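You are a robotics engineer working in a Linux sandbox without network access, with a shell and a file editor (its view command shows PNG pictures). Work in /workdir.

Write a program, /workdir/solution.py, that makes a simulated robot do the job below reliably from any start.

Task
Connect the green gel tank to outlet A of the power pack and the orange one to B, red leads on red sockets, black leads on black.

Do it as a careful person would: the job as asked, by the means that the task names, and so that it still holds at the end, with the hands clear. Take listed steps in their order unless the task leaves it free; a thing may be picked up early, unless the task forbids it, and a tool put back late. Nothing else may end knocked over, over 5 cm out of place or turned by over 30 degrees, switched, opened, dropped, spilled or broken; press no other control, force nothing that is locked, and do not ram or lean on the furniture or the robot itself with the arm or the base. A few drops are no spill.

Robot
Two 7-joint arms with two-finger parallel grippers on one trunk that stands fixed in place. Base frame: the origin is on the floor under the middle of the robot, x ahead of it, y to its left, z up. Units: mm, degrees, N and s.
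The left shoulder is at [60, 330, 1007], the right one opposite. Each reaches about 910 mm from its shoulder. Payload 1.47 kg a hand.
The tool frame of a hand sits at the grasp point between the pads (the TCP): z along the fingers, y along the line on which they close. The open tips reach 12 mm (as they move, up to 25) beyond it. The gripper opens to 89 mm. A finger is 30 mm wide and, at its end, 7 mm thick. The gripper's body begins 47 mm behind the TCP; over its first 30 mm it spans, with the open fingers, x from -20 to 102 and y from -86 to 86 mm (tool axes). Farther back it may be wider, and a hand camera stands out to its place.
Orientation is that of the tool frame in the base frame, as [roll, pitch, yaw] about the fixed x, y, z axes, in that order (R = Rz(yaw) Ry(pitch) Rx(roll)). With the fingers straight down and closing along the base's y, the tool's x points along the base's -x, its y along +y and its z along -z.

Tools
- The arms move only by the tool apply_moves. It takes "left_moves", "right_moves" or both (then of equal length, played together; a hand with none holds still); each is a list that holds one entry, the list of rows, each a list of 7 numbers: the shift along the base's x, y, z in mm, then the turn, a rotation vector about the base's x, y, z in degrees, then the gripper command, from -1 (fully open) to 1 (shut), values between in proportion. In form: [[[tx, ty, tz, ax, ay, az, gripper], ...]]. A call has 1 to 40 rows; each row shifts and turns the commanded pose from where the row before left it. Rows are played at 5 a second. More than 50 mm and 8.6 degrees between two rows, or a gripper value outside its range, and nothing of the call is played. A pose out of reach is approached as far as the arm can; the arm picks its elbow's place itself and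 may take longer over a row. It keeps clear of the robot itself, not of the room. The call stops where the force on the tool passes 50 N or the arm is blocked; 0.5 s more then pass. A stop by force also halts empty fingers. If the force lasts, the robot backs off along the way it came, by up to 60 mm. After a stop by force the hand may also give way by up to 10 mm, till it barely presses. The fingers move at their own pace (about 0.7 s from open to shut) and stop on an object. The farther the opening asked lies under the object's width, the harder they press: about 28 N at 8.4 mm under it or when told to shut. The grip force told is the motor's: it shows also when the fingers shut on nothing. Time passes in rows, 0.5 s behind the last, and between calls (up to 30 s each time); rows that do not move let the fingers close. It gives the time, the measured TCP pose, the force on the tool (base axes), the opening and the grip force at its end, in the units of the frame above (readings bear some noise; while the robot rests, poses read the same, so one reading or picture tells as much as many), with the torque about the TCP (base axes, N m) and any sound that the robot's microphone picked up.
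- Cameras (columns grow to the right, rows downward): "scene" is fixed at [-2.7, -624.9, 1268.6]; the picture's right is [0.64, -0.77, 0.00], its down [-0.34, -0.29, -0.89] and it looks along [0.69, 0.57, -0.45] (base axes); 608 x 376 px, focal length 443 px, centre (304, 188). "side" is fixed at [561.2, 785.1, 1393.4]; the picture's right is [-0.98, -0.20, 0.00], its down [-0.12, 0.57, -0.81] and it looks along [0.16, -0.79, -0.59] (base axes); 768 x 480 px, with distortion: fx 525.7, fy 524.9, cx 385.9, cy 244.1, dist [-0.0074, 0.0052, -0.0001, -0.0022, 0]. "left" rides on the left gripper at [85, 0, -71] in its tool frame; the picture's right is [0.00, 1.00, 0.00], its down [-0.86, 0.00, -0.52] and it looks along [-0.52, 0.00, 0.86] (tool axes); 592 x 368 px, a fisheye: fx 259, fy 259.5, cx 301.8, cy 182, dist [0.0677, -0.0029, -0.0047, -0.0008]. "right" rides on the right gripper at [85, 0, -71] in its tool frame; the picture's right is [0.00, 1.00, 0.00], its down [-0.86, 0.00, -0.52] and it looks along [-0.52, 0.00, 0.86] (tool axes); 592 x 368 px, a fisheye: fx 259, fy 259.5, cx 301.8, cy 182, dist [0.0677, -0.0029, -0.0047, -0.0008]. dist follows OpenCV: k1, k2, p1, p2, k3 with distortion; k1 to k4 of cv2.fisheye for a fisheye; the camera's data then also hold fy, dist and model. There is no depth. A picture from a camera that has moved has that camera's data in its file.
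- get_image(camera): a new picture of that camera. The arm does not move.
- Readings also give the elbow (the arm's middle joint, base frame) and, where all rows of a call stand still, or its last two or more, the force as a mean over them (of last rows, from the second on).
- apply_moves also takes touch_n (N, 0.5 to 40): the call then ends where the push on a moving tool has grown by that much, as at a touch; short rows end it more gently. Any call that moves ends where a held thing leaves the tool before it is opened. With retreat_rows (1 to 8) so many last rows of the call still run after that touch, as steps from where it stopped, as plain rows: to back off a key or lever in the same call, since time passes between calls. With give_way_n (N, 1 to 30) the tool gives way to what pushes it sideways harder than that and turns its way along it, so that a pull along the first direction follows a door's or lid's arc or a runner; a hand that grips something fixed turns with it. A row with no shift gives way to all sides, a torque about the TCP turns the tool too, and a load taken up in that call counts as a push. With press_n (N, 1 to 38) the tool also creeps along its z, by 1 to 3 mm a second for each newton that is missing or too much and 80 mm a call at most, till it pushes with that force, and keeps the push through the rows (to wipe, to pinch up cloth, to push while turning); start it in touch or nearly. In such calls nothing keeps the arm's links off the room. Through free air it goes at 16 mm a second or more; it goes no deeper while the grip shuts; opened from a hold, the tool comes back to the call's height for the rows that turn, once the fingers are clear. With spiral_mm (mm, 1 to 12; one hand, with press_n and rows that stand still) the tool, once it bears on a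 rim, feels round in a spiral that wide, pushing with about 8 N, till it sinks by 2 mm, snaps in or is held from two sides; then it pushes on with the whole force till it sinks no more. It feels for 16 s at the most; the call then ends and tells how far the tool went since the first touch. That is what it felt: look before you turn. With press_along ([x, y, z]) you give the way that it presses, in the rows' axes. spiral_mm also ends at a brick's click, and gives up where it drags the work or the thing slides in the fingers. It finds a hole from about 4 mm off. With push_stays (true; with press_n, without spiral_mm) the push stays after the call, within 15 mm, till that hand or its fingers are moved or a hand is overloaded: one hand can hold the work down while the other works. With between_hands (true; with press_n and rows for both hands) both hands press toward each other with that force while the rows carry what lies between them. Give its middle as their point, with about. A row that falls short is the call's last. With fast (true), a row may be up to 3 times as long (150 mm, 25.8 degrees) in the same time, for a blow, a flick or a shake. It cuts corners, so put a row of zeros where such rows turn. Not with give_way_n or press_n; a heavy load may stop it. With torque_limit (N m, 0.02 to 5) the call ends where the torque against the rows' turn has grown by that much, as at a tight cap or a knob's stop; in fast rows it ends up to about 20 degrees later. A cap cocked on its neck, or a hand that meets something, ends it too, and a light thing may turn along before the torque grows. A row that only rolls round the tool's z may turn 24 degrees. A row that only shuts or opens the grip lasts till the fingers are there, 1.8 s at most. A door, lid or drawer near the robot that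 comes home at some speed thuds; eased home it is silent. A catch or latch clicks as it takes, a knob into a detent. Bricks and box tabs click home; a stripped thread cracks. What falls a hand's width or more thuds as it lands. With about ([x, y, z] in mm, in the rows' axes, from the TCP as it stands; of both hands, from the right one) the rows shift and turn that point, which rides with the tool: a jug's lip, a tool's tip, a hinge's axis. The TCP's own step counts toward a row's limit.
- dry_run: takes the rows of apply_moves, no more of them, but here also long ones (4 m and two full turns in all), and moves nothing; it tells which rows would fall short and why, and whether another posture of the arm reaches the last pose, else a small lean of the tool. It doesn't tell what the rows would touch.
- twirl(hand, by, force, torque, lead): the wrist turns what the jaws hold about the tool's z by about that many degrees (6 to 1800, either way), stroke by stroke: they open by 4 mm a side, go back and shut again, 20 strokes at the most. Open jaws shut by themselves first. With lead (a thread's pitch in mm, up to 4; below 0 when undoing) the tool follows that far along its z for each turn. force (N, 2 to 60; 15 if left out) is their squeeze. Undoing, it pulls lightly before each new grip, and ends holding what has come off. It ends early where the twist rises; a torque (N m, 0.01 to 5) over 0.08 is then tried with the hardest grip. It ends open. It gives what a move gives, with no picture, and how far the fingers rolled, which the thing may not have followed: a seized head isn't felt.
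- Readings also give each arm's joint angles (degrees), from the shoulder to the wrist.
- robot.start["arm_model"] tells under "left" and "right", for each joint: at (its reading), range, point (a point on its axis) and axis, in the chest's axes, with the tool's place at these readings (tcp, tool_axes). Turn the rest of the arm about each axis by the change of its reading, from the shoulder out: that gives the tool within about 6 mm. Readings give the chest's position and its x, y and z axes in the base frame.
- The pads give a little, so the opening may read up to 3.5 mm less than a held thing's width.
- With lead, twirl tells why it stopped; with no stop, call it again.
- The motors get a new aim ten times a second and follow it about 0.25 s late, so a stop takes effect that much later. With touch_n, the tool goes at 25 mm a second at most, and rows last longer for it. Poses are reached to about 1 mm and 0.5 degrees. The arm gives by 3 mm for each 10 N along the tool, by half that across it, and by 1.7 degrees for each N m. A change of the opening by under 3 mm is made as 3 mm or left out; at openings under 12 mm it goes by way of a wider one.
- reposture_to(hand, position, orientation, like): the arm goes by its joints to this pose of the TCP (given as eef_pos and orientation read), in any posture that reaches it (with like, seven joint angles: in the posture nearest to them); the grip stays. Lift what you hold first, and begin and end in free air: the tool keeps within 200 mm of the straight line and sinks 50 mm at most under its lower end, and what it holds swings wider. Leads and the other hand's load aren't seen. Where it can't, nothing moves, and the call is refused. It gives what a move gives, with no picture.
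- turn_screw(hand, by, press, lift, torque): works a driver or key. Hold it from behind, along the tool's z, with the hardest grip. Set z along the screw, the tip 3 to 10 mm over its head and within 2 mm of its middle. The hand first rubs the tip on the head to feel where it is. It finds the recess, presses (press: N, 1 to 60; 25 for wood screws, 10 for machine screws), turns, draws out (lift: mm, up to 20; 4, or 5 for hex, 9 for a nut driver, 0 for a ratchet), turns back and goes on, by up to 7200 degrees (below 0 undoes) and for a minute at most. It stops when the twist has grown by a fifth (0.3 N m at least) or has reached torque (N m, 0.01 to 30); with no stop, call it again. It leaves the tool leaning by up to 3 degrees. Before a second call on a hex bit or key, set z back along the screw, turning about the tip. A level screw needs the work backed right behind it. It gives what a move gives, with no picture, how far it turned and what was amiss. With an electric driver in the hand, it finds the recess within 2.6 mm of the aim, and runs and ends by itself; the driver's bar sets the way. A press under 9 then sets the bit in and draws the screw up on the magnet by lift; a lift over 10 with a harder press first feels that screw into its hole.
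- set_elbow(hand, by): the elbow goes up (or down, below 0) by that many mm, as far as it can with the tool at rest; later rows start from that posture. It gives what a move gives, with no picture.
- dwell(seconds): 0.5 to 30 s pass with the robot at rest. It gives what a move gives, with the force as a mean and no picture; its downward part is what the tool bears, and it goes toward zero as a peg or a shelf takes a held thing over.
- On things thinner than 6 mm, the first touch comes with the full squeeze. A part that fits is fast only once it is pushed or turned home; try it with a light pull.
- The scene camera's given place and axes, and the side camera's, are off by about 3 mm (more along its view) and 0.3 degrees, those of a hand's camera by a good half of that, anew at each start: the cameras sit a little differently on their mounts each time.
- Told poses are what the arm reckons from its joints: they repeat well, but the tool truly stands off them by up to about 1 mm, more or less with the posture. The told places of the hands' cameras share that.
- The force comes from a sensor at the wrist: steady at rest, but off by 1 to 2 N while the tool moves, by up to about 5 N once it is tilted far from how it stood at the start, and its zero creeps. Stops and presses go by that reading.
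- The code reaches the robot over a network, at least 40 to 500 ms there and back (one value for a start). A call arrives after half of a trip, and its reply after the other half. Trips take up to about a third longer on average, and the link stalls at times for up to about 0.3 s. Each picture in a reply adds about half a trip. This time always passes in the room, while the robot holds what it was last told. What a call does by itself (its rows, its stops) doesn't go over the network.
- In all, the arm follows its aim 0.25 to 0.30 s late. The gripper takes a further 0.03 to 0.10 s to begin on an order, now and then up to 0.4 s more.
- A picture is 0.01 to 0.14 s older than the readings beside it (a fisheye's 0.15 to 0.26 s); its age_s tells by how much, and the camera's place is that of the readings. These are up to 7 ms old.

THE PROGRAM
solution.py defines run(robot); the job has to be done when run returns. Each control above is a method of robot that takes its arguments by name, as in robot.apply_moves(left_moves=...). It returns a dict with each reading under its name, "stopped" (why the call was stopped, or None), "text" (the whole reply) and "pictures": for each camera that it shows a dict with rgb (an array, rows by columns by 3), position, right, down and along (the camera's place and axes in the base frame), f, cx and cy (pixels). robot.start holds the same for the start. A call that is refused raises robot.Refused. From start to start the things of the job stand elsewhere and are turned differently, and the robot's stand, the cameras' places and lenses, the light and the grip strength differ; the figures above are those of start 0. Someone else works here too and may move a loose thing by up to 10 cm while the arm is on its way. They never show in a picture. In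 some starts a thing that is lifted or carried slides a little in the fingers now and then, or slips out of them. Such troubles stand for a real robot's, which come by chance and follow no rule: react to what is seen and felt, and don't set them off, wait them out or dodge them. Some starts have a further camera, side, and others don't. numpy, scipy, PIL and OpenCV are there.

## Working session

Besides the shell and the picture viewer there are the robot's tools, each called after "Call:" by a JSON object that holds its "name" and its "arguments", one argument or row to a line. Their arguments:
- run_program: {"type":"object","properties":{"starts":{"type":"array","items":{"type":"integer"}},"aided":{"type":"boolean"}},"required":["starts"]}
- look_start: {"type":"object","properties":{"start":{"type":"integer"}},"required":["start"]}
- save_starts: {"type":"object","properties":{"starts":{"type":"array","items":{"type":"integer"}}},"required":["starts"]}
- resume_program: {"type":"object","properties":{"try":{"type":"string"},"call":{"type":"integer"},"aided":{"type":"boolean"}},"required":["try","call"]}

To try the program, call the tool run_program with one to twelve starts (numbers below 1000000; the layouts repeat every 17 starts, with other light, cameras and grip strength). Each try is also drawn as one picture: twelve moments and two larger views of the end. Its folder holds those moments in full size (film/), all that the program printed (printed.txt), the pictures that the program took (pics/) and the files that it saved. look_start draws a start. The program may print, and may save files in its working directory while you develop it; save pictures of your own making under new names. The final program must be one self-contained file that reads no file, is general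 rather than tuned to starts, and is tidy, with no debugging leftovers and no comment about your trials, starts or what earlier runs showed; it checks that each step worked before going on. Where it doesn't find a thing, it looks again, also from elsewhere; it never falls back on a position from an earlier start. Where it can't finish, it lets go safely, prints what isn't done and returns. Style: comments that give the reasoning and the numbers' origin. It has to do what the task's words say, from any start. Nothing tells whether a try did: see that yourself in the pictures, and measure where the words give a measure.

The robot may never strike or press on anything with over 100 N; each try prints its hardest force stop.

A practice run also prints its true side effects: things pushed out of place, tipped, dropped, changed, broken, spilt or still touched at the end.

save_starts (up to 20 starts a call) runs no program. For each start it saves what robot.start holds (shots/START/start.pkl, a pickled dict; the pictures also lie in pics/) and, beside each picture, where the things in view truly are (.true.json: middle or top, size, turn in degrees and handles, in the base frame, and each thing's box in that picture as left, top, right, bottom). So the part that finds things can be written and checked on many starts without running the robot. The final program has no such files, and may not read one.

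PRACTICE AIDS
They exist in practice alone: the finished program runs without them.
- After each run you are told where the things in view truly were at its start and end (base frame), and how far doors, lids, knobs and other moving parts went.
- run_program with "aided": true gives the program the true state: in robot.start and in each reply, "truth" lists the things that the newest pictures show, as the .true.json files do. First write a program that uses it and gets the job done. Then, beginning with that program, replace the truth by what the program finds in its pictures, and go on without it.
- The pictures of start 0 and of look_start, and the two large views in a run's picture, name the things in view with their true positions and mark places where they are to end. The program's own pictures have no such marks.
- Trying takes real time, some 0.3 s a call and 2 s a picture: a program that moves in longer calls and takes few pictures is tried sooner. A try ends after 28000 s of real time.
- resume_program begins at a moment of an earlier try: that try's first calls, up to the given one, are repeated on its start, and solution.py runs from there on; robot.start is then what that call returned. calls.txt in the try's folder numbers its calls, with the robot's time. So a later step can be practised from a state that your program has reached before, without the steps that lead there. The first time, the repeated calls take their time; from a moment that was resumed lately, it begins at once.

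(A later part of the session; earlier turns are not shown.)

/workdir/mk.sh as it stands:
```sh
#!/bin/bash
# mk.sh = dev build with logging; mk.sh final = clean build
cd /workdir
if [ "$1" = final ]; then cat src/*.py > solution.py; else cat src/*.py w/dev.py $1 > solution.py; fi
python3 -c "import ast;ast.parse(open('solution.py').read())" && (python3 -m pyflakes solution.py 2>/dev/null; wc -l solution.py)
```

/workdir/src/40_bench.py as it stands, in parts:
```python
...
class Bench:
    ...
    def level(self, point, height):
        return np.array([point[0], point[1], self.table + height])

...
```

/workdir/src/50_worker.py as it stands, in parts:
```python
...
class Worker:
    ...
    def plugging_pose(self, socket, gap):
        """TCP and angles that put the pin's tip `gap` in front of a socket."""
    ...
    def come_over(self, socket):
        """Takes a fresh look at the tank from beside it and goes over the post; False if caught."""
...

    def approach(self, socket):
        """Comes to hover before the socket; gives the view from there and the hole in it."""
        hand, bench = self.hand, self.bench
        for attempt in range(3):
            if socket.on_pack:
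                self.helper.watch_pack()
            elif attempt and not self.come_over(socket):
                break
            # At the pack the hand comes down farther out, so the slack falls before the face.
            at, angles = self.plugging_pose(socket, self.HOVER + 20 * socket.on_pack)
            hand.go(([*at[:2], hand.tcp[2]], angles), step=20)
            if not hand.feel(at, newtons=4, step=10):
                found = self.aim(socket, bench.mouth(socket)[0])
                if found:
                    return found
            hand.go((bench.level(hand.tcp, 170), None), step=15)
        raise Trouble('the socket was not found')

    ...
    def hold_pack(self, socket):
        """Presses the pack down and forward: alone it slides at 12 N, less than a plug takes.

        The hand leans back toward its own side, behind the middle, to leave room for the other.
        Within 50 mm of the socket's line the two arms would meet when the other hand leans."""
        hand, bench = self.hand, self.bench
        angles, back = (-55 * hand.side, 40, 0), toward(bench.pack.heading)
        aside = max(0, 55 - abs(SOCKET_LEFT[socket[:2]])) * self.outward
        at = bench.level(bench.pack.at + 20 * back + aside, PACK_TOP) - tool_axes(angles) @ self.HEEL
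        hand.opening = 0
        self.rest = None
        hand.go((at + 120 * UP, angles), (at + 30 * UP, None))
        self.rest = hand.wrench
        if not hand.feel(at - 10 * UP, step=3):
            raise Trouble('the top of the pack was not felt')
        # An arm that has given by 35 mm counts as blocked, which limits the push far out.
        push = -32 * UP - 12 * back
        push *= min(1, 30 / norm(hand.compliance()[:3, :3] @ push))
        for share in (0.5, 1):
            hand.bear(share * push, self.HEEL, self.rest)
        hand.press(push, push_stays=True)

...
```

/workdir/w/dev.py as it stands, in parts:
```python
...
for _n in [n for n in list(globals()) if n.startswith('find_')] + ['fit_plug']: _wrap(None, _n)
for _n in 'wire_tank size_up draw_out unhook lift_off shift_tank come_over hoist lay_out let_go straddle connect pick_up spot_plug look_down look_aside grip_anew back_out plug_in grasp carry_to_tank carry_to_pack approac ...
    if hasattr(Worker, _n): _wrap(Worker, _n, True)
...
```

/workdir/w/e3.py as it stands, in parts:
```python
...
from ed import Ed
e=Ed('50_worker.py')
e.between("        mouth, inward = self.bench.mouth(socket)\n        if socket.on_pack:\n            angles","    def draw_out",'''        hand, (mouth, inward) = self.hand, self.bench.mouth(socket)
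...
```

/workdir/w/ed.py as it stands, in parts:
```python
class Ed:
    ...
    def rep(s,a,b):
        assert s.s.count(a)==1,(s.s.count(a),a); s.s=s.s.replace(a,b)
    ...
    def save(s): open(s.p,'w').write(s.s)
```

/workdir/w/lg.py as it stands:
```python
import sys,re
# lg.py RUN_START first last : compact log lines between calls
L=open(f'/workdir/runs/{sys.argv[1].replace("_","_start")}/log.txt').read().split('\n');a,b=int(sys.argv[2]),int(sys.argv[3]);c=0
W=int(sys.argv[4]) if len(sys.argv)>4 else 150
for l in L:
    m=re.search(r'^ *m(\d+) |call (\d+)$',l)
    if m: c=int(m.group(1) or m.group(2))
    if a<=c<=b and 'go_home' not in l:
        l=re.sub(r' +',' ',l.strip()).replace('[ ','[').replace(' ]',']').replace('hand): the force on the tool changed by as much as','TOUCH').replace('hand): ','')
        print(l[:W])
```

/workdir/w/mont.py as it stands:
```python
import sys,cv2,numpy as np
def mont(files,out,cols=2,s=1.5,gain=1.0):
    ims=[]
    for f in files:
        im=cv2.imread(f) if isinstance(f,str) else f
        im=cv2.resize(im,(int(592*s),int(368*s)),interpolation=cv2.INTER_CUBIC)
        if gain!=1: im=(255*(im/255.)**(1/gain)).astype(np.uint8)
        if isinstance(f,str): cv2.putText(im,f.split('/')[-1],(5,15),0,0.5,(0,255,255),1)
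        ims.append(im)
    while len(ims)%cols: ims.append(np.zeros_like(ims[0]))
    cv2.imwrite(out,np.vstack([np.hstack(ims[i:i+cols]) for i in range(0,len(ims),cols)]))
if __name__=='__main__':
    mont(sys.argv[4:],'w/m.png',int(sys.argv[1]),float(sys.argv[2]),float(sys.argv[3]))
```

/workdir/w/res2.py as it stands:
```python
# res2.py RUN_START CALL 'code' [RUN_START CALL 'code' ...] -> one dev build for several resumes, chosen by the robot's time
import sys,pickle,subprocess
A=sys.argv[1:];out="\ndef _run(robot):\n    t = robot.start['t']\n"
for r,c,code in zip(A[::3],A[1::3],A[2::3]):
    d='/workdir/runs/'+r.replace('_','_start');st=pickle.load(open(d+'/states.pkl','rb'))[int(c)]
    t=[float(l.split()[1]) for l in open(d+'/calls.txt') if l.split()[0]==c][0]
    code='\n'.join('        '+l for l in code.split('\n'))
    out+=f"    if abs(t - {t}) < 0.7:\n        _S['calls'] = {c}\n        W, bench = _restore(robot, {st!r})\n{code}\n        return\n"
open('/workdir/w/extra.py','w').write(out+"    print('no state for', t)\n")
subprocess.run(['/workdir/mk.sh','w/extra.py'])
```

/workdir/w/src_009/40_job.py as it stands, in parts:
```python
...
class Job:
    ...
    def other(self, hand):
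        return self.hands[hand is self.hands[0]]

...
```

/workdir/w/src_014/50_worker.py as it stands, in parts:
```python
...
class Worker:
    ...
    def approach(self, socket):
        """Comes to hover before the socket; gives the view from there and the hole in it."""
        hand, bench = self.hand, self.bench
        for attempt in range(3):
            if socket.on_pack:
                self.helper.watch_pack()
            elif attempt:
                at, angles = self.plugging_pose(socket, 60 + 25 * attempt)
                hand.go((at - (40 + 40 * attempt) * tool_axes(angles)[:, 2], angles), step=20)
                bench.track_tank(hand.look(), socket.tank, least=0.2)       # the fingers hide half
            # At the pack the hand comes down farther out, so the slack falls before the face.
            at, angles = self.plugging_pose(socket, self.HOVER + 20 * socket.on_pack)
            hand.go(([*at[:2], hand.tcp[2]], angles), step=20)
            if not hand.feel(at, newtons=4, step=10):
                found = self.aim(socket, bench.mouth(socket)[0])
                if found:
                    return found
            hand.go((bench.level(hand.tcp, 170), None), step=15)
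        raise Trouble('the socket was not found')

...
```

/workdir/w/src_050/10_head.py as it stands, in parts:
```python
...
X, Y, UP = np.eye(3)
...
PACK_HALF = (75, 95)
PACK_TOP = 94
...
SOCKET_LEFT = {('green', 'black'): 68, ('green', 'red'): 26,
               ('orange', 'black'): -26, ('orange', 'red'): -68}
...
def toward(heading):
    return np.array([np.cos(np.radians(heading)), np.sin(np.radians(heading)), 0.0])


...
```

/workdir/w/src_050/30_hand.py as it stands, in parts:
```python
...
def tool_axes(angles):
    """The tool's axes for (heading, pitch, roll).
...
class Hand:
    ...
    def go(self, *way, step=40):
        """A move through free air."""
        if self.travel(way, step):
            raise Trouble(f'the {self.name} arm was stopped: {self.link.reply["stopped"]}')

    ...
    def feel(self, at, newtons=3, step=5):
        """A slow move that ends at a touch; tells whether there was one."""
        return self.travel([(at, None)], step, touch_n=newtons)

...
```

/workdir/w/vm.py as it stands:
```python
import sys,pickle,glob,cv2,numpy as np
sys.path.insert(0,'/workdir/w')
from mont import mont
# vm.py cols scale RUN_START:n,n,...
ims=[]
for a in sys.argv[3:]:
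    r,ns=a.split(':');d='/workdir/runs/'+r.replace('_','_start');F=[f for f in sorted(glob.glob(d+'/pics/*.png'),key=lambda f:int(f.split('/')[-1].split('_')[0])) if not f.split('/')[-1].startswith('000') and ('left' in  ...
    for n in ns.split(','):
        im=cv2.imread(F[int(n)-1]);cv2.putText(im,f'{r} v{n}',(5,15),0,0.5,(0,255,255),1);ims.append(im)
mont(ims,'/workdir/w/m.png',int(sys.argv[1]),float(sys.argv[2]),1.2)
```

View /workdir/w/m.png

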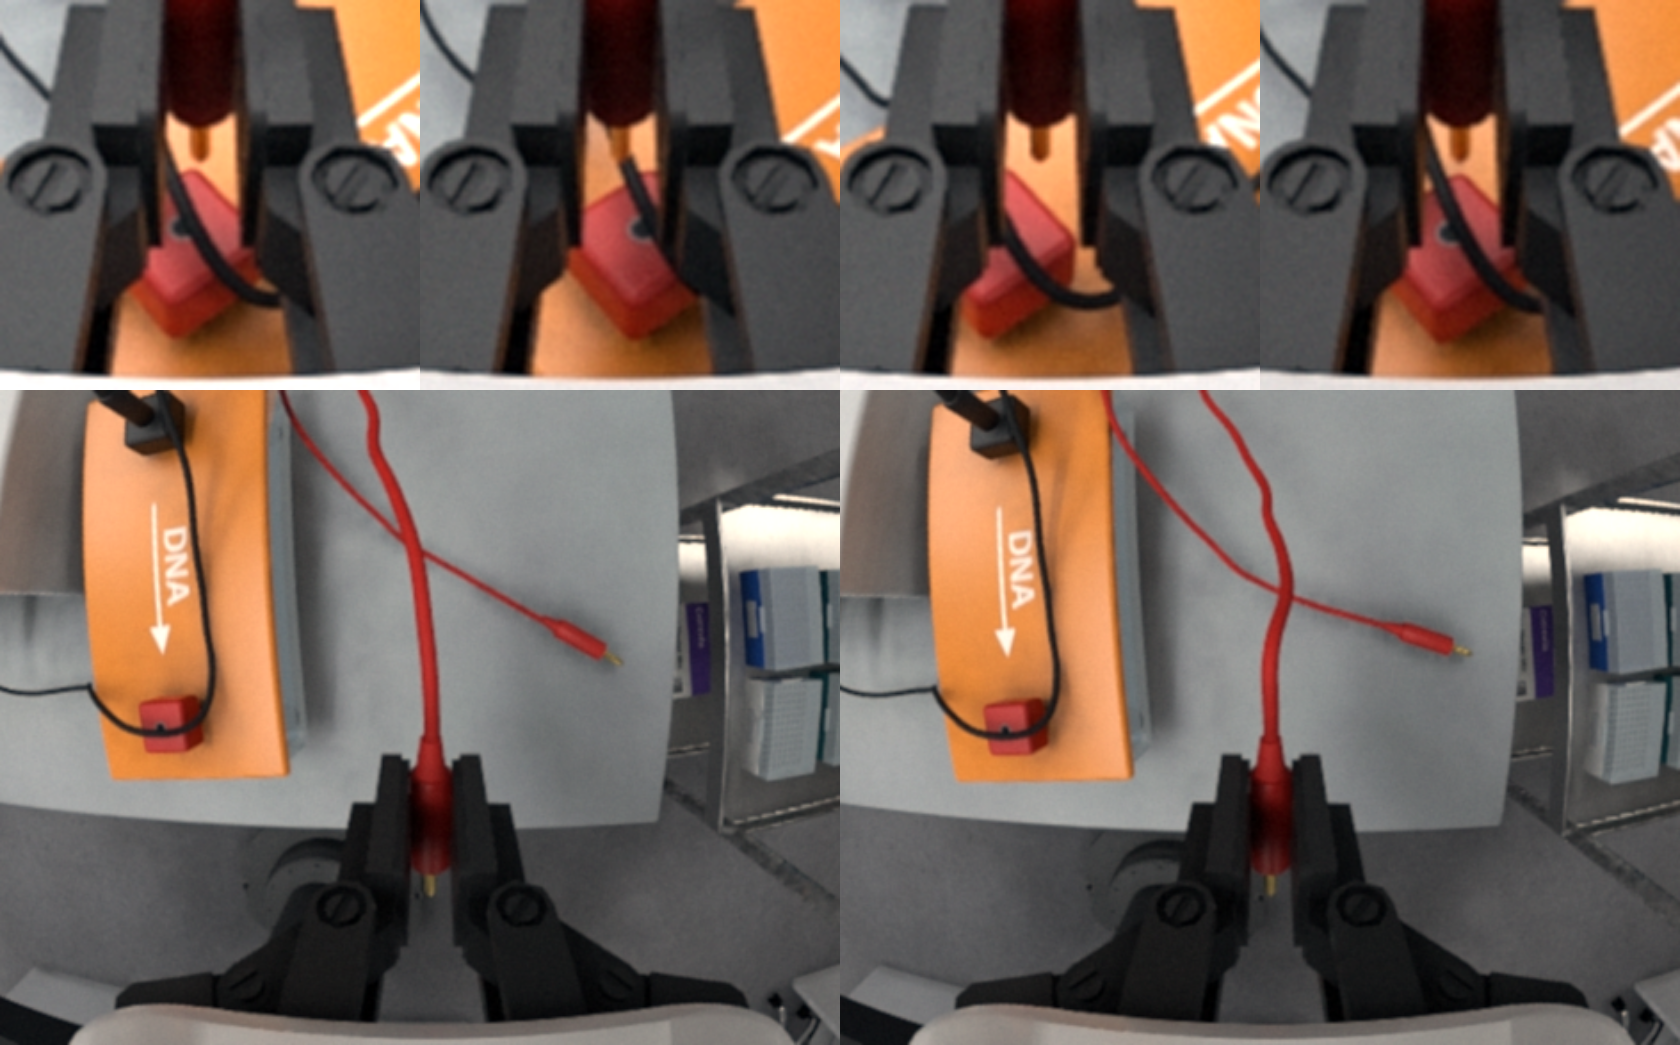

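```bash
cd /workdir && cat > w/e1.py <<'EOF'
import sys;sys.path.insert(0,'w')
from ed import Ed
e=Ed('50_worker.py')
e.rep('''            elif attempt and not self.come_over(socket):
                break
''','''            elif attempt:
                if not self.come_over(socket):
                    break
                self.wipe_post(socket, toward(self.lengthwise + (90 * attempt - 135) * hand.side))
''')
e.rep('''    def approach(self, socket):
''','''    def wipe_post(self, socket, way):
        """Strokes the pin across a post's top, in case the other lead lies on the hole."""
        hand, (at, angles) = self.hand, self.plugging_pose(socket, 0)
        hand.go((at - 10 * way + 12 * UP, angles), step=10)
        if hand.feel(at - 10 * way - 8 * UP, newtons=2.5, step=1.5):
            # 1.5 mm up the tip is free of the post, but still under the middle of a cable.
            hand.go((hand.tcp + 1.5 * UP, None))
            hand.feel(hand.tcp + 38 * way, step=3)
        hand.go((hand.tcp + self.HOVER * UP, None), step=10)

    def approach(self, socket):
''')
e.save()
EOF
python3 w/e1.py; grep -n "come_over right (orange red" runs/057_start187007/log.txt | head -3; cat w/ps.py; grep -A14 "> enter right (orange black False\|> enter right v" runs/057_start187007/log.txt | head -30 | cut -c1-170
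```

```text
848:   > come_over right (orange red False) call 434
892:    > come_over right (orange red False) call 452
937:    > come_over right (orange red False) call 472
import sys,re,glob,numpy as np
# ps.py RUN.. : one line per push at the pack
for r in sys.argv[1:]:
  for d in sorted(glob.glob(f'/workdir/runs/{r}_start*')):
    L=open(d+'/log.txt').read().split('\n');out=[]
    for i,l in enumerate(L):
        m=re.search(r'> push_home (\w+) \[([^\]]*)\] \[([^\]]*)\]',l)
        if not m: continue
        hole=np.array(m.group(2).split(),float);inw=np.array(m.group(3).split(),float)
        if abs(inw[2])>.5: continue
        F=[];X=[];O=[];P=[];j=i+1
        while re.match(r' *m\d+',L[j]):
            v=[np.array(x.split(),float) for x in re.findall(r'\[([^\]]*)\]',L[j])]
            X.append(v[0][0]);F.append(-v[1][0])
            if ' O ' in L[j]: O.append(v[2]);P.append(v[3])
            j+=1
        ok='True' in L[j]
        out.append(f"y{hole[1]:4.0f} F{max(F):3.0f} go{max(X)-X[0]:3.0f} n{len(F):2d} O{O[0][0]:3.0f}>{min(o[0] for o in O):2.0f},{O[0][2]:2.0f} s{P[-1][0]-P[0][0]:3.0f}{'' if ok else ' FAIL'}" if O else 'nohold')
    print(d[-12:].replace('start',''),' | '.join(out))
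   > enter right v43 [ 735.4 -105.5 821.6] [-0. -0. -1.] call 338
    m339 r t708 3 [ 728. -128.  868.1] F [-0.6 -0.9 0.2] w 11.2 J [ -15  48  21 100 114  60 -157]   
    m340 r t710 24 [ 728.9 -127.7 857. ] F [-0.2 -0.7 0.6] w 11.2 J [ -14  49  21 100 114  61 -158]  TOUCH 
    m341 r t712 5 [ 723.3 -124.1 866.5] F [-0.3 -0.7 0. ] w 11.2 J [ -14  47  21 101 114  60 -158]   
    m342 r t714 2 [ 723.6 -123.2 862.1] F [-0.7 -0.8 0.2] w 11.2 J [ -14  48  21 101 115  60 -158]   
    m343 r t715 2 [ 723.2 -124.  860. ] F [-0.3 -0.8 0.2] w 11.2 J [ -14  48  21 101 115  60 -158]   
    m344 r t717 6 [ 723.5 -123.1 853. ] F [-1.1 -1.4 3. ] w 11.2 J [ -14  49  21 100 115  61 -159]   
   < enter [ 735.7 -105.1 820.9]
   SPOIL weak push (orange black False)
   m345 r t718 3 [ 723.3 -123.2 852.2] F [ 1. -0.4 3.7] w 11.2 J [ -14  49  21 100 115  61 -159]   
   m346 r t719 3 [ 723.4 -123.  848.7] F [ 0.9 -0.4 4. ] w 11.2 J [ -14  50  21 100 115  61 -159]   
   m347 r t721 3 [ 723.6 -123.2 847.3] F [-0.1 -0.3 7.6] w 11.2 J [ -14  50  21 100 115  61 -160]   
   m348 r t722 3 [ 723.5 -123.2 846.1] F [-1.4 -1.1 11.2] w 11.2 J [ -14  50  21 100 115  61 -160]   
   m349 r t724 3 [ 723.4 -123.1 846.1] F [ 0.9 -0.4 -0.6] w 11.2 J [ -14  50  21 100 115  61 -160]   
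   m350 r t725 3 [ 723.8 -123.2 846.2] F [-2.3 -0.5 -2.4] w 11.2 J [ -14  50  20 100 114  61 -159]   
--
   > enter right v44 [ 735.4 -105.3 821.6] [-0. -0. -1.] call 357
    m358 r t736 3 [ 727.9 -127.6 867.6] F [-0.4 -0.9 0. ] w 11.2 J [ -14  47  20 100 114  60 -157]   
    m359 r t738 24 [ 728.2 -127.1 857.2] F [-0.1 -0.6 0.8] w 11.2 J [ -14  49  20 100 114  61 -158]  TOUCH 
    m360 r t740 5 [ 722.7 -123.2 866.2] F [-0.4 -0.7 0.1] w 11.2 J [ -14  47  21 102 115  60 -158]   
    m361 r t741 2 [ 723.2 -124.1 863. ] F [-0.4 -0.5 0.4] w 11.2 J [ -14  48  21 101 115  61 -158]   
    m362 r t743 2 [ 722.6 -123.7 859.7] F [-0.3 -0.8 0.1] w 11.2 J [ -14  48  20 101 115  61 -158]   
    m363 r t744 5 [ 723.6 -123.4 853.5] F [-0.3 0.5 2.4] w 11.2 J [ -14  49  20 100 114  61 -159]   
   < enter [ 735.5 -105.2 821.3]
   > push_home right [ 735.5 -105.2 821.3] [-0. -0. -1.] call 363
    m364 r t746 3 [ 723.4 -123.  851.8] F [-1.5 -1.5 5.8] w 11.2 J [ -14  49  20 100 115  61 -159]   
    m365 r t747 3 [ 723.7 -122.8 849.3] F [0.5 0.2 4.2] w 11.2 J [ -14  49  20 100 115  60 -159]   
    m366 r t748 3 [ 723.3 -123.  847.6] F [1. 0.6 6.5] w 11.2 J [ -14  50  20 100 115  61 -159]   
    m367 r t750 3 [ 723.4 -123.  846.4] F [-3.7 -2. 10.5] w 11.2 J [ -14  50  20 100 114  62 -159]   
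    m368 r t751 3 [ 723.3 -122.7 846.2] F [-0.5 -1.7 12.3] w 11.2 J [ -14  50  20 100 115  61 -160]   
```

```bash
cd /workdir && sed -i 's/ hoist lay_out / hoist wipe_post lay_out /' w/dev.py && python3 w/res2.py 057_187007 440 "s=Socket('orange','red',False); W[1].plug_in(s); W[1].withdraw(s); W[1].connect(Socket('orange','red',True)); print(bench.seated)" && python3 w/ps.py 045 050 2>&1 | tail -30; ls runs | tail -30 | tr '\n' ' '
```

```text
1679 solution.py
_153001 y-103 F 15 go  9 n 9 O  9> 8,26 s -0 | y -61 F 11 go 12 n12 O 11>10,26 s  0 | y-156 F 13 go 10 n 9 O 10>10,21 s -0 | y-198 F 18 go 11 n10 O 10> 9,22 s  0
_153002 y   9 F 23 go 11 n10 O 10> 9,23 s  0 | y  51 F 11 go  9 n 9 O  8> 7,24 s  0 | y -42 F 22 go 10 n11 O 10> 9,22 s  0 | y -84 F 15 go  9 n10 O  8> 7,24 s  0
_153004 y   6 F 18 go 10 n10 O  9> 9,23 s  0 | y  48 F 16 go 10 n10 O  7> 6,25 s -0 | y -47 F 20 go 12 n10 O 10> 9,23 s  0 | y -88 F 28 go 17 n14 O 10> 3,22 s -3
_153005 y  14 F 11 go  8 n 9 O 10>10,23 s  0 | y  56 F 15 go 10 n 9 O  9> 8,23 s  0 | y -38 F 19 go 11 n11 O  9> 8,23 s -0 | y -80 F 14 go 11 n 9 O  9> 8,22 s -0
_153006 y  -3 F 24 go 11 n10 O  8> 7,23 s -0 | y  39 F 16 go  8 n10 O  6> 5,24 s -0 | y -55 F 21 go 10 n10 O  8> 7,22 s -0 | y -97 F 10 go  8 n 8 O  8> 8,23 s  0
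_153008 y   5 F 15 go 10 n12 O 10>10,23 s  0 | y  47 F 15 go  9 n10 O 11>10,22 s  0 | y -47 F 14 go 12 n12 O  9> 9,23 s  0 | y -89 F 18 go 10 n 9 O  7> 6,23 s -0
_153011 y   7 F 26 go 10 n12 O 10>10,24 s  0 | y  49 F 14 go  9 n 9 O  9> 9,24 s  0 | y -45 F 11 go  8 n 9 O  8> 7,24 s  0 | y -87 F 13 go 10 n10 O  9> 8,24 s  0
_153012 y  41 F 22 go 11 n10 O  8> 7,24 s -0 | y  -1 F 24 go 10 n11 O 11>11,24 s  0 | y -52 F 15 go 11 n12 O 10> 9,22 s  0 | y -94 F 16 go  9 n 9 O  8> 8,23 s  0
_153013 y   7 F 26 go  8 n11 O 10> 6,23 s -1 | y  49 F 11 go 10 n 8 O  9> 8,24 s -0 | y -46 F 16 go  9 n10 O  9> 8,23 s  0 | y -88 F 16 go  7 n10 O 10> 9,22 s  0
_153014 y  14 F 10 go 10 n 8 O  9> 9,23 s -0 | y  56 F 21 go 11 n10 O  7> 7,24 s  0 | y -38 F 19 go 10 n10 O 11>11,22 s -0 | y -80 F 16 go  8 n10 O  9> 8,24 s -0
_153015 y  -1 F 18 go  9 n10 O 12>12,23 s  0 | y  41 F 20 go 11 n11 O 12>12,23 s -0 | y -53 F 14 go 10 n 9 O  8> 7,22 s  0 | y -95 F 18 go 10 n10 O  8> 8,22 s  0
_153016 y  55 F 17 go  9 n10 O  9> 8,22 s -0 | y  96 F 17 go 10 n 9 O  8> 6,24 s -0 | y   3 F 18 go 11 n10 O  9> 8,25 s -0 | y -38 F 16 go  8 n 9 O  8> 8,24 s -0
Traceback (most recent call last):
  File "/workdir/w/ps.py", line 5, in <module>
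    L=open(d+'/log.txt').read().split('\n');out=[]
      ~~~~^^^^^^^^^^^^^^
FileNotFoundError: [Errno 2] No such file or directory: '/workdir/runs/050_start170000/log.txt'
045_start153016 046_start153004 047_start153004 048_start153002 049_start153008 050_start170000 050_start170002 050_start170003 050_start170007 050_start170008 050_start170009 050_start170010 050_start170012 050_start170013 050_start170014 050_start170015 050_start170016 051_start170002 051_start170013 052_start170002 053_start170002 054_start170002 055_start170002 056_start170002 057_start187001 057_start187002 057_start187004 057_start187007 057_start187013 057_start187016 
```

Call:
{"name": "resume_program", "arguments": {
  "try": "057_start187007",
  "call": 440,
  "aided": true
}}

```text
start 187007: the program ran to its end; ended at 1161 s after 100 calls; force stops 0; side effects: none; picture: runs/058_start187007/film.png
truly, at the start (base frame, mm): red lead middle [716.0, 362.0, 742.0]; red banana plug middle [561.0, 368.0, 746.0], turned -100.0 degrees; red banana plug middle [569.0, 412.0, 746.0], turned -100.0 degrees; black lead middle [752.0, 507.0, 742.0]; black banana plug middle [600.0, 475.0, 746.0], turned -86.0 degrees; black banana plug middle [598.0, 520.0, 746.0], turned -86.0 degrees; black lead middle [714.0, -197.0, 742.0]; black banana plug middle [560.0, -198.0, 746.0], turned -81.0 degrees; black banana plug middle [566.0, -242.0, 746.0], turned -81.0 degrees; red lead middle [794.0, -348.0, 742.0]; red banana plug middle [641.0, -325.0, 746.0], turned -91.0 degrees; red banana plug middle [640.0, -370.0, 746.0], turned -91.0 degrees; electrophoresis tank middle [646.0, 256.0, 780.0], turned 179.0 degrees; electrophoresis tank middle [662.0, -108.0,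 780.0], turned -177.0 degrees
truly, at the end (base frame, mm): red lead middle [583.0, 236.0, 819.0]; red banana plug middle [571.0, 257.0, 834.0], turned -147.0 degrees; red banana plug middle [663.0, 111.0, 780.0], turned 83.0 degrees; black lead middle [623.0, 247.0, 819.0]; black banana plug middle [668.0, 152.0, 780.0], turned 83.0 degrees; black banana plug middle [721.0, 255.0, 834.0], turned -151.0 degrees; black lead middle [653.0, -72.0, 809.0]; black banana plug middle [736.0, -104.0, 834.0], turned -56.0 degrees; black banana plug middle [655.0, 59.0, 780.0], turned -98.0 degrees; red lead middle [580.0, -90.0, 803.0]; red banana plug middle [650.0, 18.0, 780.0], turned 83.0 degrees; red banana plug middle [587.0, -112.0, 834.0], turned -32.0 degrees; electrophoresis tank middle [646.0, 256.0, 780.0], turned 179.0 degrees; electrophoresis tank middle [662.0, -108.0, 780.0], turned -177.0 degrees; gel power pack middle [746.0, 73.0, 787.0], turned -98.0 degrees
truly, parts that move: tip box lid turns from 0 (shut) to 110 (open) degrees: -0 at the start, -0 to -0 on the way, -0 at the end
{Socket(tank='orange', colour='red', on_pack=True), Socket(tank='orange', colour='black', on_pack=False), Socket(tank='green', colour='black', on_pack=True), Socket(tank='orange', colour='red', on_pack=False), Socket(tank='green', colour='red', on_pack=True), Socket(tank='green', colour='black', on_pack=False), Socket(tank='green', colour='red', on_pack=False), Socket(tank='orange', colour='black', on_pack=True)}
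```

```bash
cd /workdir; grep -v "^ *v[0-9]\|held truth\|= haul" runs/058_start187007/log.txt | sed -n 22,62p | cut -c1-150
```

```text
   m454 r t958 9 [ 578.7 -239.1 920.9] F [ 0.2 -0.6 -0.3] w 12.0 J [ 6 15 -17 119 70 69 -63]   
   m455 r t960 7 [ 576.8 -239.5 921.8] F [ 0.1 -0.3 0. ] w 12.0 J [ 25  2 -14 130 -6 28 16]   
   = find_tank v6 orange [ 664.1 -110.4 802.6] (230 180) -> (0.61 ([ 663.4 -110.3 802.6] -177.16))
   m457 r t963 7 [ 577.6 -239.6 920.3] F [-0.1 -0.3 -0.2] w 12.0 J [ 9 15 -20 120 71 70 -64]   
   m458 r t964 4 [ 576.2 -240.1 920.2] F [-0.3 -0.3 -0.2] w 12.0 J [  7  12 -18 131  91  66 -104]   
   m459 r t966 4 [ 576.8 -238.8 920.3] F [-0.5 -0.4 -0.1] w 12.0 J [  3  16 -17 136 108  79 -143]   
   m460 r t971 11 [ 576.3 -128.7 925.9] F [-0.5 -0.7 0. ] w 12.0 J [ 11  17  -9 138 126  76 -158]   
  < come_over True
  > wipe_post right (orange red False) [0.7 0.7 0. ] call 460
   m461 r t973 7 [ 570.8 -136.4 868. ] F [-0.3 -0.7 0. ] w 12.0 J [  9  27  -9 136 126  83 -164]   
   m462 r t976 14 [ 571.2 -136.3 856. ] F [-0.2 -0.4 0.4] w 12.0 J [  9  29  -9 136 126  84 -165]  TOUCH 
   m463 r t978 2 [ 570.8 -136.3 856.9] F [-0.3 -0.6 -0.1] w 12.0 J [  9  29  -9 136 126  84 -165]   
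   m464 r t981 13 [ 597.2 -107.7 857.7] F [-0.5 -0.6 0.4] w 12.0 J [ 11  31  -6 130 130  80 -164]   
   m465 r t983 4 [ 596.2 -107.9 882.2] F [-0.3 -0.4 -0.1] w 12.0 J [ 11  27  -7 132 129  78 -162]   
  m466 r t984 3 [ 577.2 -129.  882.5] F [-0.3 -0.7 -0.1] w 12.0 J [ 10  25  -8 136 127  81 -162]   
  m467 r t985 1 [ 577.3 -130.  881.3] F [-0.3 -0.7 0. ] w 12.0 J [ 10  25  -8 136 126  81 -162]   
  = find_tip v7 [-34.6 -0.  18.6] 16 -> (0.28 [-34.6 -0.  18.6] 10.00)
  = find_hole v7 [ 587.5 -114.1 821.6] [-0. -0. -1.] -> (0.21 [ 585.8 -113.  821.6] red)
 < approach (v7 [ 585.8 -113.  821.6])
 > enter right v7 [ 585.8 -113.  821.6] [-0. -0. -1.] call 468
  m469 r t987 3 [ 579.5 -131.1 866.1] F [-0.3 -0.5 0.1] w 12.0 J [  9  28  -8 135 127  82 -164]   
  m470 r t990 24 [ 580.4 -131.2 856. ] F [-0.3 -0.6 0.5] w 12.0 J [  9  30  -8 134 127  83 -165]  TOUCH 
  m471 r t991 5 [ 575.1 -128.1 864.9] F [-0.3 -0.6 -0.1] w 12.0 J [  9  28  -8 135 126  82 -164]   
  m472 r t993 2 [ 575. -128.1 861.5] F [-0.2 -0.4 -0.1] w 12.0 J [  9  28  -8 135 127  82 -165]   
  m473 r t994 2 [ 575.2 -128.1 858.8] F [-0.4 -0.4 0.2] w 12.0 J [  9  29  -8 135 127  83 -165]   
  m474 r t996 6 [ 575.6 -127.9 851.9] F [0.7 1.4 1.8] w 12.0 J [  9  30  -8 134 127  84 -166]   
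 < enter [ 585.9 -112.9 821.4]
 > push_home right [ 585.9 -112.9 821.4] [-0. -0. -1.] call 474
  m475 r t997 3 [ 575.6 -128.1 848.2] F [-1.2 -1.1 2.9] w 12.0 J [  9  31  -8 134 128  84 -166]   
  m476 r t999 3 [ 575.4 -127.9 846.3] F [-1.6 -1.4 4.9] w 12.0 J [  9  32  -8 134 127  84 -166]   
  m477 r t1000 3 [ 575.6 -128.2 845.5] F [-1.9 -1.2 5.6] w 12.0 J [  9  32  -8 134 127  84 -166]   
  m478 r t1001 3 [ 575.2 -128.1 845.2] F [ 1.3 -0.2 6.5] w 12.0 J [  9  32  -7 134 128  84 -166]   
  m479 r t1003 3 [ 575.7 -128.2 844. ] F [-0.2 -0.2 11.1] w 12.0 J [  9  32  -7 134 127  85 -166]   
  m480 r t1004 3 [ 575.6 -127.9 840.4] F [ 0.6 -0.5 8.6] w 12.0 J [  9  32  -7 134 128  84 -166]   snap
  m481 r t1006 3 [ 575.7 -127.9 840.4] F [-1.8 0. -0.7] w 12.0 J [  9  32  -7 134 127  84 -166]   
  m482 r t1007 3 [ 575.6 -127.8 840.3] F [ 0.9 0.1 -2.9] w 12.0 J [  9  32  -7 134 128  84 -166]   
 < push_home True
 m483 r t1008 1 [ 575.6 -127.8 840.5] F [-0.2 -0.4 0.2] w 21.3 J [  9  32  -7 134 128  84 -166]   
> withdraw right (orange red False) call 483
 m484 r t1010 5 [ 549.4 -165.  844.7] F [-0.2 -0.3 0.1] w 21.6 J [  6  30 -10 139 122  88 -167]   
 m485 r t1015 11 [ 502.4 -230.5 910.2] F [-0.4 -0.3 0. ] w 21.6 J [  0  13 -18 149 108  88 -161]   
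```

```bash
cd /workdir && python3 w/vm.py 3 1.0 058_187007:6,7,8
```

```text
(no output)
```

View /workdir/w/m.png

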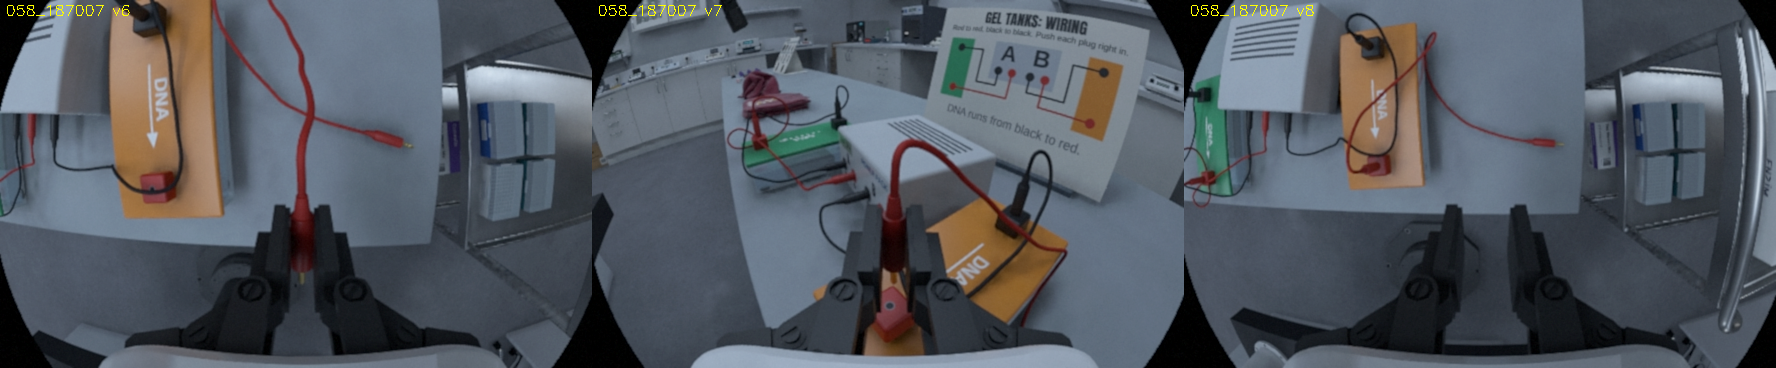

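```bash
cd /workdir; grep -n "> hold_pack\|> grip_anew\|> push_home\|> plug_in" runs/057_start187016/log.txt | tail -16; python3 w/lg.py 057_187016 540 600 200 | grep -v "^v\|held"
```

```text
841:   > grip_anew right (orange black True) [646.6  8.2 779.6] call 443
848:   > hold_pack left (orange black True) call 447
854:   > push_home right [656.5  3.1 779.6] [ 1. -0.1 0. ] call 452
924:  > plug_in right (orange red False) call 487
963:   > push_home right [ 593. -156.9 818.4] [-0. -0. -1.] call 509
1024:  > plug_in right (orange red True) call 540
1046:   > push_home right [656.1 -39.6 776.1] [ 1. -0.1 0. ] call 552
1071:   > grip_anew right (orange red True) [656.1 -39.6 776.1] call 573
1078:   > hold_pack left (orange red True) call 577
1084:   > push_home right [666.3 -46.2 776.1] [ 1. -0.1 0. ] call 582
1114:   > grip_anew right (orange red True) [666.3 -46.2 776.1] call 607
1121:   > hold_pack left (orange red True) call 611
1127:   > push_home right [675.2 -53.7 776.1] [ 1. -0. 0.] call 616
1155:   > grip_anew right (orange red True) [675.2 -53.7 776.1] call 639
1162:   > hold_pack left (orange red True) call 643
1168:   > push_home right [683.8 -59.8 776.1] [1. 0. 0.] call 648
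m540 r t1044 26 [560.2 -20.5 930.3] F [0.6 -1.1 1.1] w 11.2 J [25 25 8 90 -4 65 -138]
= haul right ([585.4 -233.7 1060.2] (129.18 0 0)) ([561. -21.5 930.2] (172.24 0 0)) -> True
> plug_in right (orange red True) call 540
> approach right (orange red True) call 540
m541 l t1046 4 [560.2 343.3 1030.2] F [0.6 -0.4 0.4] w 22.1 J [-27 -11 24 124 7 46 -7]
= find_pack v67 [736. 23.4 834.2] (190 200) -> (0.56 ([730.2 23.6 834.2] -7.51))
m543 r t1048 2 [565.9 -23.8 930.1] F [0.6 -0.8 1.1] w 11.2 J [24 26 8 89 -4 66 -139]
m544 r t1053 13 [565.1 -23.6 801.3] F [0.7 -0.7 1.1] w 10.9 J [24 34 8 98 -7 48 -137]
m545 r t1055 5 [585.6 -26.1 802.] F [0.4 -1. 0.7] w 10.9 J [25 37 7 93 -5 50 -139]
= find_tip v68 [-37.3 0.1 19.3] 16 -> (0.15 [-44.2 -0.4 19.3] 13.00)
= find_hole v68 [647. -34. 782.2] [1. -0.1 0.] -> (0.21 [646.5 -38. 782.] red)
< approach (v68 [646.5 -38. 782.])
> enter right v68 [646.5 -38. 782.] [1. -0.1 0.] call 546
m547 r t1057 3 [593.6 -24.8 801.2] F [0.8 -0.9 1.2] w 10.9 J [24 39 7 90 -5 52 -140]
m548 r t1061 24 [613.2 -26.6 801.1] F [0.1 -1. 1.1] w 10.9 J [24 42 7 85 -5 53 -141] TOUCH
m549 r t1063 8 [603.5 -32.5 795.2] F [1. -0.7 1.2] w 10.9 J [24 40 6 89 -6 51 -140]
m550 r t1064 2 [607.5 -33.1 796.2] F [0.8 -0.8 1.2] w 10.9 J [23 41 7 88 -5 51 -141]
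m551 r t1065 2 [609.4 -33.4 794.9] F [0.7 -1.2 1.] w 10.9 J [23 41 7 87 -6 52 -141]
m552 r t1067 6 [616. -33.9 795.2] F [-1.5 -1.7 0.3] w 10.9 J [23 42 7 86 -6 52 -141]
< enter [656.1 -39.6 776.1]
SPOIL no hold (orange red True)
> push_home right [656.1 -39.6 776.1] [1. -0.1 0.] call 552
m553 r t1068 3 [619. -34.3 797.7] F [-6.9 -2.9 3.4] w 10.9 J [22 45 8 79 -4 59 -143] lean3
m554 r t1070 3 [619. -34.5 797.5] F [-4.4 1.5 -0.3] w 10.9 J [21 45 8 80 -4 58 -143] lean3
m555 r t1071 3 [622.1 -34.9 797.] F [-4.3 0.5 -1.3] w 10.9 J [22 45 8 80 -4 58 -143] lean3
m556 r t1072 3 [625.5 -36.1 797.4] F [-10.7 -0.3 1.] w 10.9 J [21 46 8 78 -4 59 -143] lean3
m557 r t1074 3 [628.5 -37.7 797.4] F [-10.6 -1.3 1.3] w 10.9 J [21 47 8 77 -4 60 -143] lean3
m558 r t1075 3 [630.3 -38.8 797.5] F [-12. -1.1 2.1] w 10.9 J [21 47 8 77 -4 60 -144] lean3
m559 r t1076 3 [632.1 -40. 797.2] F [-11.3 -1. 1.5] w 11.2 J [21 47 8 76 -4 60 -144] lean3
m560 r t1077 3 [634.4 -41.8 797.2] F [-10.9 -1. 1.3] w 11.2 J [21 48 8 76 -4 61 -144] lean3
m561 r t1079 3 [634.9 -42. 797.2] F [-13.7 -1.5 2.6] w 11.2 J [21 48 8 75 -5 61 -144] lean3
m562 r t1080 3 [634.9 -42.1 797.3] F [-1.5 -1.4 3.1] w 11.2 J [21 48 8 75 -4 61 -144] lean3
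m563 r t1081 3 [634.9 -42.1 797.3] F [2.9 -1.5 1.] w 11.2 J [21 48 8 75 -4 61 -144] lean3
< push_home False
> back_out right [656.1 -39.6 776.1] [1. -0.1 0.] call 563
m564 r t1082 3 [634.8 -42.1 797.2] F [8.7 -0.8 -0.1] w 11.2 J [21 47 8 76 -4 60 -144] lean3
m565 r t1084 3 [634.7 -42.1 797.2] F [8.1 -1.2 0.4] w 11.2 J [21 47 8 76 -4 60 -144] lean3
m566 r t1085 3 [634.7 -42. 797.2] F [5.9 -2.8 1.4] w 11.2 J [21 47 8 76 -4 60 -144] lean3
m567 r t1086 3 [634.7 -42.1 797.2] F [7. -2.7 1.6] w 11.2 J [20 47 8 76 -4 60 -144] lean3
m568 r t1088 3 [634.8 -42. 797.4] F [5.8 -3.2 1.8] w 11.2 J [21 48 8 75 -4 61 -144] lean3
m569 r t1089 3 [634.7 -42.1 797.3] F [7.7 -2. 0.6] w 11.2 J [20 47 8 76 -4 60 -144] lean3
m570 r t1090 3 [634.6 -41.9 797.2] F [8.5 -1.4 0.6] w 11.2 J [20 47 8 76 -4 60 -144] lean3
m571 r t1091 3 [634.7 -41.9 797.4] F [4.2 -3.1 2.3] w 11.2 J [21 48 8 75 -4 61 -144] lean3
m572 r t1093 3 [634.5 -42.1 797.3] F [1.7 -1.7 1.6] w 11.2 J [20 47 8 76 -4 60 -144] lean3
m573 r t1094 3 [634.5 -41.9 797.2] F [-3.2 -1. 0.4] w 11.2 J [21 47 8 76 -5 60 -144] lean3
< back_out False
> grip_anew right (orange red True) [656.1 -39.6 776.1] call 573
m574 r t1095 1 [634.6 -42. 797.3] F [0.6 -1. 1.3] w 22.1 J [20 47 8 76 -5 60 -144] lean3
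= find_pack v69 [730.2 23.6 834.2] (190 200) -> (0.56 ([736.8 21.9 834.2] -4.05))
m576 r t1097 2 [643.5 -44.7 795.9] F [0.8 -1.1 1.1] w 22.1 J [21 46 7 79 -7 55 -146]
m577 r t1098 1 [643.4 -43.9 796.3] F [0.6 0.3 1.4] w 11.2 J [21 46 8 79 -7 55 -146]
< grip_anew [666.3 -46.2 776.1]
> hold_pack left (orange red True) call 577
m578 l t1102 14 [754.2 24.9 891.8] F [0.6 -0.4 0.] w 0.0 J [-6 49 36 82 -1 23 -42]
m579 l t1105 14 [754.6 25.6 862.2] F [0.6 -0.3 1.] w 0.0 J [-6 52 36 83 -2 20 -44] TOUCH
m580 l t1106 3 [753.7 25.8 862.3] F [4.2 -0.6 11.7] w 0.0 J [-6 52 36 83 -1 20 -44]
m581 l t1107 3 [753.7 25.7 862.3] F [10. -1.3 24.5] w 0.0 J [-6 52 36 83 -1 20 -43]
m582 l t1110 10 [753.7 25.7 862.3] F [11.2 -2. 23.1] w 0.0 J [-6 52 36 83 -1 20 -43] push_stays
> push_home right [666.3 -46.2 776.1] [1. -0.1 0.] call 582
m583 r t1111 3 [643.6 -44. 796.6] F [-8. -2.3 2.] w 10.9 O [11.6 -2.1 22.7] [753.7 25.7 862.3] J [21 47 8 78 -7 56 -146]
m584 r t1113 3 [643.6 -44. 796.6] F [-8.4 -1.2 3.1] w 10.9 O [11.4 -2.3 22.6] [753.7 25.7 862.3] J [20 47 8 78 -7 56 -146]
m585 r t1114 3 [643.6 -43.9 796.6] F [-11.4 -0.3 0.5] w 10.9 O [11.5 -2.1 22.8] [753.6 25.7 862.3] J [21 47 8 77 -7 57 -146]
m586 r t1115 3 [643.9 -43.9 796.5] F [-15.4 -1. 2.2] w 10.9 O [11.8 -2.4 22.5] [753.6 25.7 862.3] J [21 47 8 78 -7 56 -146]
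m587 r t1116 3 [644.1 -44. 796.1] F [-18.8 -0.1 1.1] w 10.9 O [12.1 -2.4 22.4] [753.6 25.7 862.3] J [20 46 8 79 -7 55 -146]
m588 r t1118 3 [644.9 -45. 796.1] F [-22.5 -0.4 0.5] w 10.9 O [9.9 -1.4 23.6] [752.9 25.5 862.2] J [20 46 8 79 -7 55 -146]
m589 r t1119 3 [648.1 -47.2 796.] F [-23. -2. -0.3] w 10.9 O [7. -0.4 24.] [751.8 25.6 862.3] J [20 47 8 78 -8 55 -146]
m590 r t1120 3 [650.6 -49. 796.] F [-25.8 -3.2 2.4] w 10.9 O [4.9 0.1 24.6] [751. 25.3 862.1] J [20 47 8 77 -8 56 -146]
m591 r t1122 3 [653.8 -52. 795.9] F [-23.4 -2.6 0.3] w 11.2 O [5. -0.2 24.5] [750.8 24.9 862.1] J [20 47 8 77 -7 55 -147]
m592 r t1123 4 [653.6 -52.1 796.8] F [1.5 0.9 1.] w 11.2 O [4.6 -0.5 25.] [750.9 24.9 862.1] J [19 48 8 75 -7 58 -148]
m593 r t1124 3 [653.5 -51.9 796.7] F [4.8 0.4 1.1] w 11.2 O [3.9 0. 25.3] [750.9 24.9 862.1] J [20 48 8 75 -7 57 -147]
< push_home False
> release_pack left call 593
m594 l t1126 7 [751.4 24.3 862.4] F [0.3 -0.1 1.2] w 0.0 J [-6 52 36 84 -1 20 -44]
m595 l t1128 3 [751.4 24.5 863.7] F [0.7 -0.5 0.1] w 0.0 J [-6 51 36 84 -1 20 -44]
m596 l t1132 18 [561.9 342.3 1029.6] F [0.9 -0.2 0.3] w 22.1 J [-43 -13 38 124 12 47 -10]
= unwind left [561.8 341.9 1030.2] (0 20 0) -> None
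> back_out right [666.3 -46.2 776.1] [1. -0.1 0.] call 597
m598 r t1135 3 [653.4 -52. 796.7] F [7.7 -0.6 1.3] w 11.2 J [19 48 8 76 -7 57 -147]
m599 r t1136 3 [653.4 -51.9 796.7] F [6.3 -1.5 1.] w 11.2 J [20 48 8 76 -7 57 -147]
m600 r t1138 3 [652.9 -51.9 796.4] F [6.1 -2.5 1.] w 11.2 J [20 47 8 76 -7 57 -147]
```

```bash
cd /workdir && cat > w/e1.py <<'EOF'
import sys;sys.path.insert(0,'w')
from ed import Ed
e=Ed('50_worker.py')
e.rep('''        The hand leans back toward its own side, behind the middle, to leave room for the other.
        Within 50 mm of the socket's line the two arms would meet when the other hand leans."""
        hand, bench = self.hand, self.bench
        angles, back = (-55 * hand.side, 40, 0), toward(bench.pack.heading)
        aside = max(0, 55 - abs(SOCKET_LEFT[socket[:2]])) * self.outward
        at = bench.level(bench.pack.at + 20 * back + aside, PACK_TOP) - tool_axes(angles) @ self.HEEL
''','''        It presses on the socket's line, or a push of 24 N would turn the pack.  To leave room for
        the other arm, it does so behind the middle and leans far over to its own side."""
        hand, bench = self.hand, self.bench
        mouth, back = bench.mouth(socket)
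        angles = (-75 * hand.side, 55, 0)
        at = bench.level(mouth + (PACK_HALF[0] + 20) * back, PACK_TOP) - tool_axes(angles) @ self.HEEL
''')
e.save()
EOF
python3 w/e1.py
python3 w/res2.py 057_187016 552 "s=Socket('orange','red',True); hole=np.array([656.1,-39.6,776.1]); L=W[0]; h=L.hand; mouth,back=bench.mouth(s)
for an in ((-55,40,0),(-65,50,0),(-75,55,0),(-90,50,0),(-90,60,0)):
    at = bench.level(mouth + 95 * back, PACK_TOP+40) - tool_axes(an) @ L.HEEL
    try:
        h.opening=0; h.go((at+60*UP,an),(at,None)); C=h.compliance()[:3,:3]; print(an, h.tcp-at, np.round(h.read('joint angles')), h.read('elbow'), C@(-32*UP-12*back), norm(C@(-32*UP-12*back)), h.link.reply['stopped'])
    except Trouble as t: print(an, t, h.tcp-at)
    L.go_home()
W[1].seat(s,hole); print(s in bench.seated)"
```

```text
1686 solution.py
```

Call:
{"name": "resume_program", "arguments": {
  "try": "057_start187016",
  "call": 552,
  "aided": true
}}

```text
start 187016: the program ran to its end; ended at 1154 s after 36 calls; force stops 0; side effects: none; picture: runs/059_start187016/film.png
truly, at the start (base frame, mm): red lead middle [749.0, 405.0, 742.0]; red banana plug middle [625.0, 312.0, 746.0], turned -63.0 degrees; red banana plug middle [604.0, 353.0, 746.0], turned -63.0 degrees; black lead middle [804.0, 400.0, 744.0]; black banana plug middle [651.0, 463.0, 746.0], turned -120.0 degrees; black banana plug middle [699.0, 498.0, 746.0], turned -114.0 degrees; black lead middle [779.0, -225.0, 742.0]; black banana plug middle [627.0, -253.0, 746.0], turned -71.0 degrees; black banana plug middle [642.0, -296.0, 746.0], turned -71.0 degrees; red lead middle [743.0, -401.0, 742.0]; red banana plug middle [593.0, -365.0, 746.0], turned -95.0 degrees; red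 banana plug middle [589.0, -410.0, 746.0], turned -95.0 degrees; electrophoresis tank middle [679.0, 203.0, 780.0], turned 180.0 degrees; electrophoresis tank middle [664.0, -156.0, 781.0], turned -179.0 degrees
truly, at the end (base frame, mm): red lead middle [590.0, 202.0, 789.0]; red banana plug middle [605.0, 204.0, 835.0], turned -131.0 degrees; red banana plug middle [646.0, 57.0, 780.0], turned 83.0 degrees; black lead middle [652.0, 216.0, 811.0]; black banana plug middle [654.0, 99.0, 780.0], turned 83.0 degrees; black banana plug middle [754.0, 203.0, 834.0], turned -121.0 degrees; black lead middle [672.0, -54.0, 794.0]; black banana plug middle [742.0, -149.0, 834.0], turned -57.0 degrees; black banana plug middle [641.0, 5.0, 780.0], turned 83.0 degrees; red lead middle [584.0, -137.0, 804.0]; red banana plug middle [636.0, -36.0, 780.0], turned 85.0 degrees; red banana plug middle [593.0, -158.0, 834.0], turned -35.0 degrees; gel power pack middle [732.0, 19.0, 787.0], turned -98.0 degrees; electrophoresis tank middle [667.0, -153.0, 780.0], turned -177.0 degrees; electrophoresis tank middle [679.0, 203.0, 780.0], turned 180.0 degrees; wiring chart middle [986.0, 42.0, 891.0], turned -89.0 degrees
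truly, parts that move: tip box lid turns from 0 (shut) to 110 (open) degrees: -0 at the start, -0 to -0 on the way, -0 at the end
(-55, 40, 0) a pose is out of reach [-26.   57.1  69.5]
(-65, 50, 0) [-0.5 -1.  -0.6] [  4.  48.  30.  80.  36.  23. -78.] [ 307.1  289.1 1167.8] [-13.9  -0.9 -36.3] 38.883849358432 None
(-75, 55, 0) [ 1.  -0.4  0.2] [ -2.  54.  36.  74.  35.  32. -88.] [ 323.   311.2 1145. ] [-13.1  -0.9 -34.5] 36.9123860909404 None
(-90, 50, 0) [1.1 0.7 1. ] [  2.  65.  35.  49.  20.  58. -85.] [ 343.   288.9 1090.2] [-12.7  -1.8 -34.8] 37.07630583141268 None
(-90, 60, 0) [-1.4 -1.5 -0.5] [ -4.  66.  41.  56.  27.  53. -94.] [ 346.   314.2 1089. ] [-12.3  -1.6 -33.1] 35.39400472210913 None
True
```

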